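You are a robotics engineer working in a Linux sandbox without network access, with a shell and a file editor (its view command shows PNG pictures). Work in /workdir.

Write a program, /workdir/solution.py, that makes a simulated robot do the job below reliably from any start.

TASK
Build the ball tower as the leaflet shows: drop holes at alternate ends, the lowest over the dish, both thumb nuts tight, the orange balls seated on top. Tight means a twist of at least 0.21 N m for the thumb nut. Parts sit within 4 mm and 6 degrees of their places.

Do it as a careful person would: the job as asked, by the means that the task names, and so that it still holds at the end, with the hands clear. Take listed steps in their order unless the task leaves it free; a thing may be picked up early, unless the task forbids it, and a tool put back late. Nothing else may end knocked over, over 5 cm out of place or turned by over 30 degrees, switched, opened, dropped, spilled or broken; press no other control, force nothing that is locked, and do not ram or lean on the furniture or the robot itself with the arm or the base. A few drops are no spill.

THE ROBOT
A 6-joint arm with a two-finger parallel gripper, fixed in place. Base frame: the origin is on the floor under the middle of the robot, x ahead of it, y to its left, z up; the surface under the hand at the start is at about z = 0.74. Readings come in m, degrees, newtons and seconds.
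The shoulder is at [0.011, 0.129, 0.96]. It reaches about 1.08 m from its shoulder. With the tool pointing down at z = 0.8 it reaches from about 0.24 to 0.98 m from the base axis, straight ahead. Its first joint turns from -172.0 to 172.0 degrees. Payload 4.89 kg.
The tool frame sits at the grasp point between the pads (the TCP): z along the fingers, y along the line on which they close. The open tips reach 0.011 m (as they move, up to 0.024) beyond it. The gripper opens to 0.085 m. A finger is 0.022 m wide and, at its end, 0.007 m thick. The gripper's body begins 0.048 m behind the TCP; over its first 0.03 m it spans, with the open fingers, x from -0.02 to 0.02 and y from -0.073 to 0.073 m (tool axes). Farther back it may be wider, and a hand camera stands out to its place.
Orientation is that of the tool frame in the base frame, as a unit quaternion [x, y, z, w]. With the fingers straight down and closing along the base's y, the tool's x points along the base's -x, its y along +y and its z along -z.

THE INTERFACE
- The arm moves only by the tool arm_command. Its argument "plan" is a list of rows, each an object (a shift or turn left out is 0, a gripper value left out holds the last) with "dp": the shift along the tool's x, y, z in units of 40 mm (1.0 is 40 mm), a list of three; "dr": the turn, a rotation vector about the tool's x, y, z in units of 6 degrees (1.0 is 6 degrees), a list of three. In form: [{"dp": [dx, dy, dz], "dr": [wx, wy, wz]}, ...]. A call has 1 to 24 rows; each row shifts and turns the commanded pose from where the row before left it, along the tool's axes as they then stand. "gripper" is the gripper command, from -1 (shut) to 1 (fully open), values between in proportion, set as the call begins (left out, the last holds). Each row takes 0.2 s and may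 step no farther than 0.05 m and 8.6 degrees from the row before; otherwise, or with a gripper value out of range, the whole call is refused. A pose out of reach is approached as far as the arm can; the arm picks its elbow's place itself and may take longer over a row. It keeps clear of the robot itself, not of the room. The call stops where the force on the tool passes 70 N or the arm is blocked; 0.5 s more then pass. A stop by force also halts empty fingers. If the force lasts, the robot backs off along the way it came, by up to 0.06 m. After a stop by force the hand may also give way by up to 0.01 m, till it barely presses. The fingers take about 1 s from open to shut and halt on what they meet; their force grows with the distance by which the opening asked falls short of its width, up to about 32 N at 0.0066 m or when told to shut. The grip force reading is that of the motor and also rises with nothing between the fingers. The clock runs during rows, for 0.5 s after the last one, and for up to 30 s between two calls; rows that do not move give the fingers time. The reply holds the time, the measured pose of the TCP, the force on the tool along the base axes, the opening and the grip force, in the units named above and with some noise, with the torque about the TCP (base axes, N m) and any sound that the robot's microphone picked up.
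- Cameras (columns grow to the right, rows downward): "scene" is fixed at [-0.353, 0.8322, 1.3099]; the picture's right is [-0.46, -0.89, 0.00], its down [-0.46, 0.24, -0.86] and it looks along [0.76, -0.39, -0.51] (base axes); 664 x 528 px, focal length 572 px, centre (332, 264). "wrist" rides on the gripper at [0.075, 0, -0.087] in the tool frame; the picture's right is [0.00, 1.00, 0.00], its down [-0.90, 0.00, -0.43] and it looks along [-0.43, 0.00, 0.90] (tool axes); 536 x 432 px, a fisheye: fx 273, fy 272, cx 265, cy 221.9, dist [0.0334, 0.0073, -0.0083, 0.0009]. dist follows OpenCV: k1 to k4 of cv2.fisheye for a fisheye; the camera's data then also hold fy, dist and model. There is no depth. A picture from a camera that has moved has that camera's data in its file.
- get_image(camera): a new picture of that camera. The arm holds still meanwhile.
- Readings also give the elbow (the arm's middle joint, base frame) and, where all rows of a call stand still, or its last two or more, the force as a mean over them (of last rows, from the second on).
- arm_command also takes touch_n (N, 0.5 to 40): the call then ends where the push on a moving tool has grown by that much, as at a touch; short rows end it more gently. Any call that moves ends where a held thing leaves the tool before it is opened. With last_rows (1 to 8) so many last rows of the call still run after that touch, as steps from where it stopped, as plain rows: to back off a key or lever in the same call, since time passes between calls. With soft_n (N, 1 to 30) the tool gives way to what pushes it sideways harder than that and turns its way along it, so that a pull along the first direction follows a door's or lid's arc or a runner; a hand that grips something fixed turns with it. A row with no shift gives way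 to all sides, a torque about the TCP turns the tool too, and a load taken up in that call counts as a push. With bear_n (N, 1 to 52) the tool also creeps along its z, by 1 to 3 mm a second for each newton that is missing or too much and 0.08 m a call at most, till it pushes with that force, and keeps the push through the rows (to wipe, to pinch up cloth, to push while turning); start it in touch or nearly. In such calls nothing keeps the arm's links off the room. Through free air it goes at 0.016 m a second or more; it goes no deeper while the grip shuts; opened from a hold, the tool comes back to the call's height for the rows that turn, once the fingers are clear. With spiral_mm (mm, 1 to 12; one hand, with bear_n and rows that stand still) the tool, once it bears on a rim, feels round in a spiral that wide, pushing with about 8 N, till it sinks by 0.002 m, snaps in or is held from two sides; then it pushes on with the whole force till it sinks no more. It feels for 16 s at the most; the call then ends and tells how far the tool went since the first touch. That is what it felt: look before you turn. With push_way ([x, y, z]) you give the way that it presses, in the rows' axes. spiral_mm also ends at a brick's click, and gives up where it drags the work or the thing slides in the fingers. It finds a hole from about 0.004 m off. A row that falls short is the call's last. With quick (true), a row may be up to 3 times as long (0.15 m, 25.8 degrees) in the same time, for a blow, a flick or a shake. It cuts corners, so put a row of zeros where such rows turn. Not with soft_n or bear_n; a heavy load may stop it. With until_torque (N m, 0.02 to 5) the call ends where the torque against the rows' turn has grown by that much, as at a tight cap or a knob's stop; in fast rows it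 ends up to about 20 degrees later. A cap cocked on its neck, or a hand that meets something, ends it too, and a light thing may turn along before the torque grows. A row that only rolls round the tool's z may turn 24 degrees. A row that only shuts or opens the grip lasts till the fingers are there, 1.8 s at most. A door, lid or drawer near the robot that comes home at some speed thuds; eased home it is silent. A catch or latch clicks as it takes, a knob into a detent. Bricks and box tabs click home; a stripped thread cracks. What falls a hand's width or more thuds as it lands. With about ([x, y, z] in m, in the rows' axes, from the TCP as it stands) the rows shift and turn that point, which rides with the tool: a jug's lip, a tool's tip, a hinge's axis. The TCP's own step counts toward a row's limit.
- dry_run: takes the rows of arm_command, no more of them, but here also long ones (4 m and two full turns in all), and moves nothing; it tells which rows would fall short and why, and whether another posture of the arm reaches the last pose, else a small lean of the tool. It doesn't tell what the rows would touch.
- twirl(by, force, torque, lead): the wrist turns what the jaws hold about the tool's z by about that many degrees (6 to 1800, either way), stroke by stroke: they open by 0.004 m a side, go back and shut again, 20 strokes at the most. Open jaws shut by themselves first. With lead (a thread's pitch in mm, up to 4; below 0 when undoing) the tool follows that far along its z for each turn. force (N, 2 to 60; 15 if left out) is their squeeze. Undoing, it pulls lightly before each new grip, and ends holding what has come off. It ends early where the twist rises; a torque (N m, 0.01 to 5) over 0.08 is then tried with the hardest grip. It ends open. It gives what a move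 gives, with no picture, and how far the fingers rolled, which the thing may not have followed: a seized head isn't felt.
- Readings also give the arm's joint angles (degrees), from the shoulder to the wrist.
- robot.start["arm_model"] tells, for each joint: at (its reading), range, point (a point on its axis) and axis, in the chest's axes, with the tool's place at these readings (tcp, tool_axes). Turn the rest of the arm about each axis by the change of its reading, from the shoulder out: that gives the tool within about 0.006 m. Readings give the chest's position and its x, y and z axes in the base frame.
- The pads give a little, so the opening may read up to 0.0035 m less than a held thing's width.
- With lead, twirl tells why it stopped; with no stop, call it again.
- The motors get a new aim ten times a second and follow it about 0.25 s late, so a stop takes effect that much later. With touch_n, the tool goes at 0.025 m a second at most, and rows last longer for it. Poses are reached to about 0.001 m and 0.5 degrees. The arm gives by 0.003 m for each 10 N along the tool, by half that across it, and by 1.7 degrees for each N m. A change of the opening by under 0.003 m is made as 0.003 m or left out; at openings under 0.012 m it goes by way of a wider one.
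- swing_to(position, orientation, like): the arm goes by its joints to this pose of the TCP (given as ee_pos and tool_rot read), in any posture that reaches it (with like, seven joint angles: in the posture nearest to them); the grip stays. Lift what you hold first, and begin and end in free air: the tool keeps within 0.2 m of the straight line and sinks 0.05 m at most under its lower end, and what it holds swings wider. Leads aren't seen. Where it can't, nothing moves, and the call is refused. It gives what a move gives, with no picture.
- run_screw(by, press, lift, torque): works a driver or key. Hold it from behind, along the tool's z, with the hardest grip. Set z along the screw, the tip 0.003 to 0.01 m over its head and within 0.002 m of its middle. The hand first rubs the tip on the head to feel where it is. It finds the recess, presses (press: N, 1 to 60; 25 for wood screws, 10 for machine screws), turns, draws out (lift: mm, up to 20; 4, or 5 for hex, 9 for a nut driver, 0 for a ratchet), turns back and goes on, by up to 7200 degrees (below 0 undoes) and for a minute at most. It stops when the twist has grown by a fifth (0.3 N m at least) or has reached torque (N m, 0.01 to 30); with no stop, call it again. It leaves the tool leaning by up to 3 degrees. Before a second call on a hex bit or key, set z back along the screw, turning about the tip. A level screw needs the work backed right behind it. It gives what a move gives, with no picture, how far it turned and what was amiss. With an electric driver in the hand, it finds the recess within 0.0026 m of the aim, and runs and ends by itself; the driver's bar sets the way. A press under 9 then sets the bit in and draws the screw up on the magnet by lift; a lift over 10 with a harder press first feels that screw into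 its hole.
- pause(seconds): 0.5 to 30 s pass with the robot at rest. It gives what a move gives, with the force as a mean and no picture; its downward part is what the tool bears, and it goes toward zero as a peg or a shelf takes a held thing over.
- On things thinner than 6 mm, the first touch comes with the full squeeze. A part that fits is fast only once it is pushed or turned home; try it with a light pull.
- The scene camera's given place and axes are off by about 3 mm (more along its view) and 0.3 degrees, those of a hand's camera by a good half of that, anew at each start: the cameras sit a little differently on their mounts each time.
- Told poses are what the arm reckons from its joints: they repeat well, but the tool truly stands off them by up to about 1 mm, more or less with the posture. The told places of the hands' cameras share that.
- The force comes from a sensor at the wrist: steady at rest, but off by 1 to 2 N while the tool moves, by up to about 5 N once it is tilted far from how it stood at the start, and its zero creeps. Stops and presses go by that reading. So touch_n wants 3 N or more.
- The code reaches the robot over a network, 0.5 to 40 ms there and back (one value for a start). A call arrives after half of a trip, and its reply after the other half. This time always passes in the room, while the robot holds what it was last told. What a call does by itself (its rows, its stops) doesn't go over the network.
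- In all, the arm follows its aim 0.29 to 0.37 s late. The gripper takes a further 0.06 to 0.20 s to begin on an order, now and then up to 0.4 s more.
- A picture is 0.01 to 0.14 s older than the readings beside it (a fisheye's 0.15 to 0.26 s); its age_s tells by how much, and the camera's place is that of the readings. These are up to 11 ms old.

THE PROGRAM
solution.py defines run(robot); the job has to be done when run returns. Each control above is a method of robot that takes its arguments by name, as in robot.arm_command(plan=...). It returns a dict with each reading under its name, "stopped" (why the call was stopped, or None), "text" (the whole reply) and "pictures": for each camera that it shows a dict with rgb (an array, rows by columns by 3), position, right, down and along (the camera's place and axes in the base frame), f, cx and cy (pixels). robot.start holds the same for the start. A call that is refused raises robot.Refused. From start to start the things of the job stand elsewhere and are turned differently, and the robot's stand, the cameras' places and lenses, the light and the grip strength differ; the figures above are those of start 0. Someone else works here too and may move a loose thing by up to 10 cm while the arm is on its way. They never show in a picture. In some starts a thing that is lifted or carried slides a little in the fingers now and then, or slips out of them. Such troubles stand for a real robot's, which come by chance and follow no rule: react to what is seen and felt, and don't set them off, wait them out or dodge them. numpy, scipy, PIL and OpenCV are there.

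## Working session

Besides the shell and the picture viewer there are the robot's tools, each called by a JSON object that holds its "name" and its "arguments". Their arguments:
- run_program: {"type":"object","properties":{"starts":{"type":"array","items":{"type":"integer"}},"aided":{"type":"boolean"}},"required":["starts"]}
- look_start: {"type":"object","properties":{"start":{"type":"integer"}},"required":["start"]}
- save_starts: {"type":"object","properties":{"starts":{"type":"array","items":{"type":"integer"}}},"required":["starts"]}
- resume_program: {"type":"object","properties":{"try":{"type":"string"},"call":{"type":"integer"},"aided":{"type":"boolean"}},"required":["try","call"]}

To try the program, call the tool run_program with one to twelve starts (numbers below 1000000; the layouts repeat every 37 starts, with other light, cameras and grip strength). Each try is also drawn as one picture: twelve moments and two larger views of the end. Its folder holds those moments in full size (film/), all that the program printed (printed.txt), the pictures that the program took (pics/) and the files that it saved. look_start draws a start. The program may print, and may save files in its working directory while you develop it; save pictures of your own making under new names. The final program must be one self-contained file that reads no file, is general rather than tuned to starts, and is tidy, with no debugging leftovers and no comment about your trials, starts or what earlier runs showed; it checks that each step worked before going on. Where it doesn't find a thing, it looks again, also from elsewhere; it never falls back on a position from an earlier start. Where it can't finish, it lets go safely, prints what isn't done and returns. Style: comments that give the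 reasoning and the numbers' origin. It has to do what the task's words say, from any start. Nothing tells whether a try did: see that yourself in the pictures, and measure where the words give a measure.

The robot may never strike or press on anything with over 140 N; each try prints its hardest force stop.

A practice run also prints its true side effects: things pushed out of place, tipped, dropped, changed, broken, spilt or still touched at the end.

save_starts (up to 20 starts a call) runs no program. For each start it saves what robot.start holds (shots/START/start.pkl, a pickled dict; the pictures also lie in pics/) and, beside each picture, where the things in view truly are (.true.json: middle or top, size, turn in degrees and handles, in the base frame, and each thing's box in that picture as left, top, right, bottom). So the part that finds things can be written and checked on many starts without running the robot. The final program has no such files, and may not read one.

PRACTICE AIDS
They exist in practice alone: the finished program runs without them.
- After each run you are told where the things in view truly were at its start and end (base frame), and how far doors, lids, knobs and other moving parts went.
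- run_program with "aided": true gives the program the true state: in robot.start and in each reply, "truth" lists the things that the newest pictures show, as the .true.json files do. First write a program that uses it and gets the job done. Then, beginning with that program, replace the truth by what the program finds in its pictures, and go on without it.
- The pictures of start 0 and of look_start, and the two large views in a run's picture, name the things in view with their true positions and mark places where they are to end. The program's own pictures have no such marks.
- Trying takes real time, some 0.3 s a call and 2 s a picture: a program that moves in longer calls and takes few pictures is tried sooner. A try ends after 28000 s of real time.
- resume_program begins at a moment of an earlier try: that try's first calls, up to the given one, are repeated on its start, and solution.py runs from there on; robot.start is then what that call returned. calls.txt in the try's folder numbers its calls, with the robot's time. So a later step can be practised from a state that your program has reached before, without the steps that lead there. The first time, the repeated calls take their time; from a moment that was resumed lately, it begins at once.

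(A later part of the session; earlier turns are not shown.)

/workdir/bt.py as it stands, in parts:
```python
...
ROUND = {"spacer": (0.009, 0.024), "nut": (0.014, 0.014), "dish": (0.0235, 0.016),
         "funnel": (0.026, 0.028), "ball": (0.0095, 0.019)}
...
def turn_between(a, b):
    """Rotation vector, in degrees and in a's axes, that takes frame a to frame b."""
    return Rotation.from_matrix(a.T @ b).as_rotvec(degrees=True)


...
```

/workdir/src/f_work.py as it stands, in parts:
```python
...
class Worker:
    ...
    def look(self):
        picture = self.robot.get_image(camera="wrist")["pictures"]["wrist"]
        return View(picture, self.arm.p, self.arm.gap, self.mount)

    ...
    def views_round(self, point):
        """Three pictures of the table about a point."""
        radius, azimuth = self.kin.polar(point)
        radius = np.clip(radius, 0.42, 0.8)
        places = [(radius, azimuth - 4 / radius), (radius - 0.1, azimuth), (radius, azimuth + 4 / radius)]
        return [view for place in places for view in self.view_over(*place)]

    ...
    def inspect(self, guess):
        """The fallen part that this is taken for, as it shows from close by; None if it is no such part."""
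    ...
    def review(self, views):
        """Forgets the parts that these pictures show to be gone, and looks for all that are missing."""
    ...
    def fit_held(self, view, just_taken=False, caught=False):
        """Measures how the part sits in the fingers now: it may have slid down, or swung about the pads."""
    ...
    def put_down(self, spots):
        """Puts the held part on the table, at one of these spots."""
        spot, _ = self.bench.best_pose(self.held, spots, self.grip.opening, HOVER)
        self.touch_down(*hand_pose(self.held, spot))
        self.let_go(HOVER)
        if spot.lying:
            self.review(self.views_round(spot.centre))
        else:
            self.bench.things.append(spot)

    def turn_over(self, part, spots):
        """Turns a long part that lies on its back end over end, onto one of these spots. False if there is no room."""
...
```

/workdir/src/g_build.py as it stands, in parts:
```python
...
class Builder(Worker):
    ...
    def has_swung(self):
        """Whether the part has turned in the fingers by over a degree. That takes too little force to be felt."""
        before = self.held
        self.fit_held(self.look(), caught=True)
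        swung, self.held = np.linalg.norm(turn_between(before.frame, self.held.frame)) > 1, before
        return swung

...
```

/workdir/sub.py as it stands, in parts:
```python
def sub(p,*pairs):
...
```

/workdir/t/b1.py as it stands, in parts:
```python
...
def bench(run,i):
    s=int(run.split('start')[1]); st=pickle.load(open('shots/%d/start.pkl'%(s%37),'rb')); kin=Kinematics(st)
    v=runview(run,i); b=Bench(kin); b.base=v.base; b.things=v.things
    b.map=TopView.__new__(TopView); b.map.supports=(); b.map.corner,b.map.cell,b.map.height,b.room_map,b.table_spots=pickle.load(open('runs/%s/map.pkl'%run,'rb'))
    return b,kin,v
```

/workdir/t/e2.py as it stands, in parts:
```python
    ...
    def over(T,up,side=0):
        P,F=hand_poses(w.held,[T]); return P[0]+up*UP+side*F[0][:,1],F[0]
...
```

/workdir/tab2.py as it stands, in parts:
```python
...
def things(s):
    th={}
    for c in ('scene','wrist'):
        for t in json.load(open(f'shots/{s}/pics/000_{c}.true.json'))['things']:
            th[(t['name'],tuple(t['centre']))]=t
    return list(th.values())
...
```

```bash
cd /workdir && ls runs/056_start74 | grep -v '^view' | head -20; ls runs/056_start74/pics | head -5; ls runs/056_start74/pics | wc -l; head -c 1500 runs/056_start74/calls.txt; echo; cat t/dev.py; cat t/e9.py t/e12.py; df -h /workdir | tail -1; awk 'length>120' src/*.py | grep -v '^ *say(self' | wc -l
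```

```text
calls.txt
film
film.png
map.pkl
pics
printed.txt
solution.py
000_scene.json
000_scene.png
000_wrist.json
000_wrist.png
004_wrist.json
164
1 1.1 s arm_command
2 5.0 s arm_command
3 5.0 s get_image
4 7.6 s arm_command
5 7.6 s get_image
6 10.2 s arm_command
7 10.2 s get_image
8 12.7 s arm_command
9 12.8 s get_image
10 15.3 s arm_command
11 15.3 s get_image
12 17.9 s arm_command
13 17.9 s get_image
14 20.8 s arm_command
15 20.8 s get_image
16 23.4 s arm_command
17 23.4 s get_image
18 25.9 s arm_command
19 25.9 s get_image
20 28.5 s arm_command
21 28.5 s get_image
22 31.1 s arm_command
23 31.1 s get_image
24 33.6 s arm_command
25 33.6 s get_image
26 36.2 s arm_command
27 36.2 s get_image
28 48.1 s arm_command
29 48.1 s get_image
30 50.4 s arm_command
31 50.4 s get_image
32 52.8 s arm_command
33 52.8 s get_image
34 55.1 s arm_command
35 55.1 s get_image
36 57.5 s arm_command
37 57.5 s get_image
38 61.0 s arm_command
39 61.1 s get_image
40 63.4 s arm_command
41 63.4 s get_image
42 65.8 s arm_command
43 65.8 s get_image
44 68.1 s arm_command
45 68.2 s get_image
46 70.5 s arm_command
47 70.5 s get_image
48 72.8 s arm_command
49 72.9 s get_image
50 75.2 s arm_command
51 75.2 s get_image
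52 77.6 s arm_command
53 77.6 s get_image
54 79.9 s arm_command
55 80.0 s get_image
56 82.3 s arm_command
57 82.3 s get_image
58 85.0 s arm_command
59 85.1 s get_image
60 87.4 s arm_command
61 87.4 s get_image
62 89.8 s arm_command
63 89.8 s get_image
64 92.1 s arm_command
65 92.2 s get_image
66 94.5 s arm_command
67 94.5 s get_image
68 96.9 s arm_command
69 96.9 s get_image
70 99.2 s arm_command
71 99.2 s get_image
72 101.6 s arm_command

import pickle,glob,time,os
np.set_printoptions(legacy='1.25',precision=2,suppress=True,linewidth=200)
def loaded(robot,cls=Worker):
    """dev only: a worker with the saved survey of this start"""
    s=int(os.getcwd().split('start')[1].split('_')[0]); f=sorted(glob.glob('/workdir/runs/0[014][812]_start%d/log.pkl'%s))[-1]
    w=cls(robot); m,L=pickle.load(open(f.replace('log.pkl','found.pkl'),'rb')); L0=pickle.load(open(f,'rb'))[0]; w.mount=Mount(*L0[0][1:4]); w.mount.set(m)
    F=[Part(k,o,fr,n) for k,o,fr,n,_ in L]; w.bench.base=Tower([p for p in F if p.kind=='base'][0]); w.bench.things=[p for p in F if p.kind!='base']
    V=[View(pic,p,gap,w.mount) for tag,pic,p,Fr,gap in L0 if tag in 'sb']; w.bench.note_clutter(V)
    w.arm.line([*w.arm.p[:2], TRAVEL]); return logged(w)
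def dump(p): return p and (p.kind,p.origin,p.frame,p.name)
def state(w):
    b=w.bench; return dict(held=dump(w.held),base=dump(b.base),built=b.base and len(b.base.built),things=[dump(p) for p in b.things],mount=(w.mount.error,w.mount.told_place,w.mount.told_axes),
        grip=w.grip and dict(w.grip.__dict__,held=dump(w.grip.held),part=None),calls=w.robot.n,truth=w.robot.truth)
class Counted:
    def __init__(s,r): s.r=r; s.n=0; s.truth=None; s.start=r.start; s.Refused=r.Refused
    def __getattr__(s,k):
        f=getattr(s.r,k)
        def g(**a):
            r=f(**a); s.n+=1; s.truth=r.get('truth')
            for l in r['text'].split('\n'):
                if l.startswith(('heard','the ','out of')) and not (l=='heard: thud' and 'gripper' in a and a['gripper']>-.5): print('[%s]'%l[:50],end=' ')
            return r
        return g
def logged(w):
    w.nv=0; look=w.look; w.robot=w.arm.robot=Counted(w.robot)
    def lk(*a,**k):
        v=look(*a,**k); d=dict(v.data); d['rgb']=cv2.imencode('.png',d['rgb'])[1]
        pickle.dump((d,v.tcp,v.frame,w.arm.gap,state(w)),open('view%03d.pkl'%w.nv,'wb')); w.nv+=1
        if w.bench.map is not None and not os.path.exists('map.pkl'):
            b=w.bench; pickle.dump((b.map.corner,b.map.cell,b.map.height,np.float32(b.room_map),b.table_spots),open('map.pkl','wb'))
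        return v
    w.look=lk; return w
def restore(w,folder,i):
    """dev only: the worker's knowledge as it was at picture i of a run"""
    st=pickle.load(open(folder+'/view%03d.pkl'%i,'rb'))[4]; b=w.bench; P=lambda d: d and Part(*d)
    w.mount.told_place,w.mount.told_axes=st['mount'][1:]; w.mount.set(st['mount'][0])
    b.base=Tower(P(st['base'])); b.base.built=leaflet_places()[:st['built']]; b.things=[P(d) for d in st['things']]; w.held=P(st['held'])
    if st['grip']: w.grip=Grip.__new__(Grip); w.grip.__dict__.update(st['grip']); w.grip.held=P(w.grip.held)
    b.map=TopView.__new__(TopView); b.map.supports=(); b.map.corner,b.map.cell,b.map.height,b.room_map,b.table_spots=pickle.load(open(folder+'/map.pkl','rb')); return w
def say(w,*a,end='\n'):
    print(*[round(float(x),2) if isinstance(x,float) else x for x in a],end=end if end!='\n' else ' | t%.0f c%d v%d\n'%(w.arm.reply['time_s'],w.robot.n,w.nv-1))
class Again:
    """dev only: a robot whose start has the arm model also after a resume"""
    def __init__(s,robot):
        n=int(os.getcwd().split('start')[1].split('_')[0]); s.r=robot; s0=pickle.load(open('/workdir/shots/%d/start.pkl'%(n%37),'rb'))
        s.start={**s0,**robot.start,'pictures':s0['pictures']}
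    def __getattr__(s,k): return getattr(s.r,k)

def run(robot):
    w=logged(Builder(robot)); t0=time.process_time()
    try:
        w.survey(); say(w,'survey',w.mount.error*[1e3,1e3,1e3,1,1,1],' '.join('%s%s%d'%(p.name[:3],'L'*int(p.lying),100*p.match) for p in w.bench.things))
        w.build(); res='DONE'
    except Failed as e:
        res='FAILED %s'%e; say(w,res); w.look()
    w.withdraw()
    print(' '*3000); print(res,'cpu %.0f'%(time.process_time()-t0))

def run(robot):
    """dev: resume from /workdir/resume.txt: start -> (folder, view, recover first?, parts to add)"""
    s=int(os.getcwd().split('start')[1].split('_')[0]); folder,v,rec,more=eval(open('/workdir/resume.txt').read())[s]
    w=restore(logged(Builder(Again(robot))),'/workdir/runs/%s_start%d'%(folder,s),v); b=w.bench; t0=time.process_time(); res='DONE'
    try:
        if rec:
            w.held=None
            b.things=[p for p in b.things if not (isinstance(rec,str) and p.name==rec)]
            w.recover(w.missing()[0])
        for place in w.missing()[:more]: w.build_in(place)
    except Failed as e:
        res='FAILED %s'%e; say(w,res); w.look()
    print(' '*3000); print(res,'cpu %.0f'%(time.process_time()-t0))
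/dev/vda        252G  9.8G   72G  13% /
54
```

```bash
cd /workdir && cp -r src src_059 && cat sub.py && python3 - <<'E'
from sub import sub
sub('src/g_build.py',
('''        """Whether the part has turned in the fingers by over a degree. That takes too little force to be felt."""
        before = self.held
        self.fit_held(self.look(), caught=True)
        swung, self.held = np.linalg.norm(turn_between(before.frame, self.held.frame)) > 1, before
''','''        """Whether the part has turned in the fingers. That takes too little force to be felt."""
        before = self.held
        self.fit_held(self.look(), caught=True)
        # Two fits of a part that sits still differ by up to 0.4 degrees.
        swung, self.held = np.linalg.norm(turn_between(before.frame, self.held.frame)) > 0.75, before
'''))
sub('src/f_work.py',
('''        if spot.lying:
            self.review(self.views_round(spot.centre))
        else:
            self.bench.things.append(spot)
''','''        if spot.lying:
            # It may have rolled on, and a long part has tipped over.
            spot = spot.kind in ROUND and self.inspect(spot) or self.review(self.views_round(spot.centre))
        if spot:
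            self.bench.things.append(spot)
'''))
E
for f in src/*.py; do awk -v f=$f 'length>120 && $0 !~ /^ *say\(self/ {print f":"NR": "$0}' $f; done
```

```text
def sub(p,*pairs):
    s=open(p).read()
    for a,b in pairs:
        if isinstance(a,tuple):
            i=s.index(a[0]); j=s.index(a[1],i) if a[1] else len(s); s=s[:i]+b+s[j:]
        else:
            assert s.count(a)==1,(p,a,s.count(a)); s=s.replace(a,b)
    open(p,'w').write(s)
src/b_arm.py:50:             shoulder = np.arctan2(out, up) - np.arctan2(self.fore * np.sin(elbow), self.upper + self.fore * np.cos(elbow))
src/b_arm.py:81:         balls = [(self.origin + t * (elbow - self.origin) + shoulder_off * across, 0.062) for t in np.linspace(0.5, 1, 6)]
src/b_arm.py:106:     box = [(-0.044, y, z, 0.016) for y in (-0.009, 0.009) for z in (-0.091, -0.105, -0.119)] + [(-0.036, 0, -0.178, 0.011)]
src/b_arm.py:172:         t = np.linspace(0, 1, int(max(np.linalg.norm(p1 - p0) / 0.008, abs(swing) / 3, np.linalg.norm(rest) / 3)) + 2)[:, None]
src/b_arm.py:237:             if self.stopped or "out of reach" in self.reply["text"] and np.linalg.norm(self.p - points[chunk[-1]]) > 0.004:
src/c_vision.py:77:         cv2.fillConvexPoly(twin.free, cv2.convexHull(np.int32(self.project(solid.centre + rim @ solid.frame.T) + 0.5)), 0)
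src/c_vision.py:153:         rows += [segment(foot, foot + height * UP, sides) for foot in radius * heading(toward + np.array([near, -near]))]
src/c_vision.py:188:         rows += [segment([-0.0845, 0.0105, top], [-0.0845, -0.0105, top], 6), arc([DROP_X, 0, top], 0.0105, 12, HOLE, 0, 170)]
src/c_vision.py:195:     holes = [(FUNNEL_X, 0.014), (SEATS_X[0], 0.006), (SEATS_X[1], 0.006)] + [(-ROD_X, 0.0043), (ROD_X, 0.0043)] * int(rise > 0)
src/c_vision.py:234:     return np.vstack(rows + [arc(0.0063 * UP, 0.014, 10, EDGE, bearing(eye), 110)] * int(in_fingers(eye) and unit(eye)[2] < 0.93))
src/c_vision.py:475:         trials = [part.moved((amount + 1e-3 * nudge) @ freedom, pivot) for nudge in np.eye(len(freedom) + 1, len(freedom), -1)]
src/c_vision.py:479:             rows.append(np.column_stack([misses(trial, view, edges) for trial in trials]) * edge_weights(edges, reach)[:, None])
src/d_find.py:11:         over = np.all(np.abs((points - support.origin) @ support.frame)[..., :2] < np.array(BOXES[support.kind][:2]) / 2, -1)
src/d_find.py:68:                 for (i, j, _), (x, y, _) in zip(np.int32(rows[:, :3] @ spin / cell + margin + 0.5), rows[:, 3:6] @ spin):
src/d_find.py:97:     return sorted(showing, key=lambda view: 0.3 * view.glare[view.index(view.project(point))] - unit(view.eye - point)[2])[:count]
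src/d_find.py:148:         lifts = [(0.015, 0, 0), (0.009, 0, 4), (0.009, 0, -4), (0.019, 0, 9), (0.019, 0, -9), (0.009, 18, 0), (0.009, -18, 0)]
src/d_find.py:151:         lifts += [(rise, *slope * heading(way)[:2]) for rise, slope in ((0.006, 20), (0.009, 35)) for way in range(0, 360, 90)]
src/d_find.py:154:     best = max((fit(part.moved(np.append(rise * UP, np.array([roll, pitch, 0]) @ axes)), views, freedom, (8, 5, 3, 2, 1.5, 1.5))
src/d_find.py:196:         return [[Part(kind, [*point[:2], TABLE] + along * heading(yaw), turn([0, 0, yaw + 180 * (heading(yaw + 90) @ point < 0)]))
src/d_find.py:199:         return [[resting(kind, point, yaw, 90)] for point, yaw, _ in low.search(box_pieces((0.023, 0.009)), np.arange(0, 180, 15), 120)]
src/d_find.py:206:         return [[resting(kind, point + aside * heading(yaw + 90), yaw + flip, tilt) for flip in (0, 180) for aside in (0, 0.007, -0.007)]
src/d_find.py:210:         pieces, yaws = [third[::3] for third in np.array_split(rows[np.argsort(bearing(rows.T))], 3)], np.arange(0, 360, 20)
src/d_find.py:245:     for kind in sorted(wanted, key=["leaflet", "base", "board", "ramp", "bar", "funnel", "dish", "nut", "ball", "spacer"].index):
src/d_find.py:249:             places = [list(map(set_down, poses)) for tilt in tilts if missing for poses in guesses(kind, tilt, low, high, missing)]
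src/d_find.py:253:                 fitted = best_first(fitted + [fit_propped(part, seen_in(part)) for part in fitted[:4] if part.match < 0.65])
src/d_find.py:255:                 if missing and part.match > (0.35 if fallen else 0.52) and looks_right(part, seen_in(part), white) and not taken(part):
src/d_find.py:270:     rough = [fitted(tower.moved(np.array([*(point - tower.origin + along * heading(yaw) + aside * heading(yaw + 90))[:2],
src/e_bench.py:19:         blocked = ndimage.binary_opening((np.abs(top.edges) > 0.7) | (saturation > 0.14) | (value > 1.5) | (value < 0.3))
src/e_bench.py:27:         leaflets = sorted((part for part in self.things if part.kind == "leaflet"), key=lambda part: np.linalg.norm(part.origin - self.base.origin))
src/e_bench.py:28:         ends = [part.at(x * (part.kind in BOXES), 0, 0) for part in [self.base] + self.things for x in (-0.09, 0.09) if part not in leaflets[1:]]
src/e_bench.py:47:         """Copies of a part that rest on bare table, no two alike; first those that are roomy, handy and near the part."""
src/e_bench.py:151:     return [Grip(end, end.at(0, 0, (end.band[2] + 0.003 * part.rolled) * part.lying), hand_frame(azimuth, lean), width, bite,
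src/e_bench.py:167:         grips += [Grip(part, middle + offset * heading(azimuth), hand_frame(azimuth, lean), min(part.height, part.band[0]), 0.0015,
src/e_bench.py:183:             """Adds grips at these places along the part, on a piece of its cross-section, along one of that piece's axes."""
src/e_bench.py:190:                 past = corner - (grip.point + tip_reach(span) * frame[:, 2] - part.at(x, *middle)) @ up + 0.008 * abs(frame[2, 0])
src/e_bench.py:191:                 grip.cost = abs(lean) / 20 + abs(side) / 6 + abs(x) / 0.04 + max(0, 0.006 - past) / 0.001 + 10 * (1 - across[axis] + rolls)
src/e_bench.py:196:             # One on its side is taken by its upper edge, so that the lower finger clears the table when it is tipped over.
src/e_bench.py:198:         # Where the upper finger cannot get past, it goes into the ramp's channel or the bar's big hole, and the two take the wall.
src/f_work.py:23:         balls = [ball for part_way in np.linspace(0, change, int(abs(change) / 0.02 + 1.9)) for ball in hand_balls(self.arm.gap + part_way)]
src/f_work.py:91:         arrived = bool(stops) and all(self.follow(joint_line(arm.q, q), still=still * (q is goal), gap=gap) for q in stops
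src/f_work.py:115:         middle = self.kin.polar(scene["position"] + scene["along"] * (0.85 - scene["position"][2]) / scene["along"][2])[1]
src/f_work.py:211:                 supports = [part for part in known if on_top and part.kind in KIT and part.kind in BOXES and not part.lying]
src/f_work.py:212:                 finds = find({kind: missing + 2}, views if on_top else past_tower, known, supports=supports, fallen=True)
src/f_work.py:326:             return [bench.trouble(points[::7], frames[::7], gap, HOVER, bench.solids(but=part)).max() for points, frames in ways]
src/f_work.py:352:             tilts = (180,) if on_back else {"ramp": (45, -45), "bar": (135, -135)}.get(part.kind, (min(part.tilt, 90),)) * part.lying
src/f_work.py:354:             usable = (spot for tilt in tilts for spot in itertools.islice(bench.free_spots(part, tilt), 8 if halfway else 40)
src/f_work.py:356:             spots = [way for spot in itertools.islice(usable, 4 if part.kind in ROUND else 16) for way in turned_ways(spot)]
src/g_build.py:51:             return choose_grip(bench, part, firm_grips(part), lambda held, gap: bench.best_pose(held, targets, gap, rise)[1])
src/g_build.py:114:         points = arm.p + 0.001 * heading(45 * steps) * (steps < 16)[:, None] - down * np.minimum(1, steps / 8)[:, None] * UP
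src/g_build.py:315:                            lambda held, gap: bench.trouble(*hand_poses(held, [goal]), gap, 0.12, others + goal.solids())[0])
src/g_build.py:344:                 spots = [way for spot in itertools.islice(self.bench.free_spots(part, tilt), 10) for way in turned_ways(spot)]
src/g_build.py:360:         bench.things = [part for part in bench.things if np.linalg.norm(part.origin - self.target(place).origin) > 0.004]
src/g_build.py:381:         return [place for place in leaflet_places() if not any(np.allclose(place.origin, done.origin) for done in built)]
src/g_build.py:389:             base.built = [place for place in base.built if place.kind not in ("ball", "funnel") or self.is_seated(place, views)]
```

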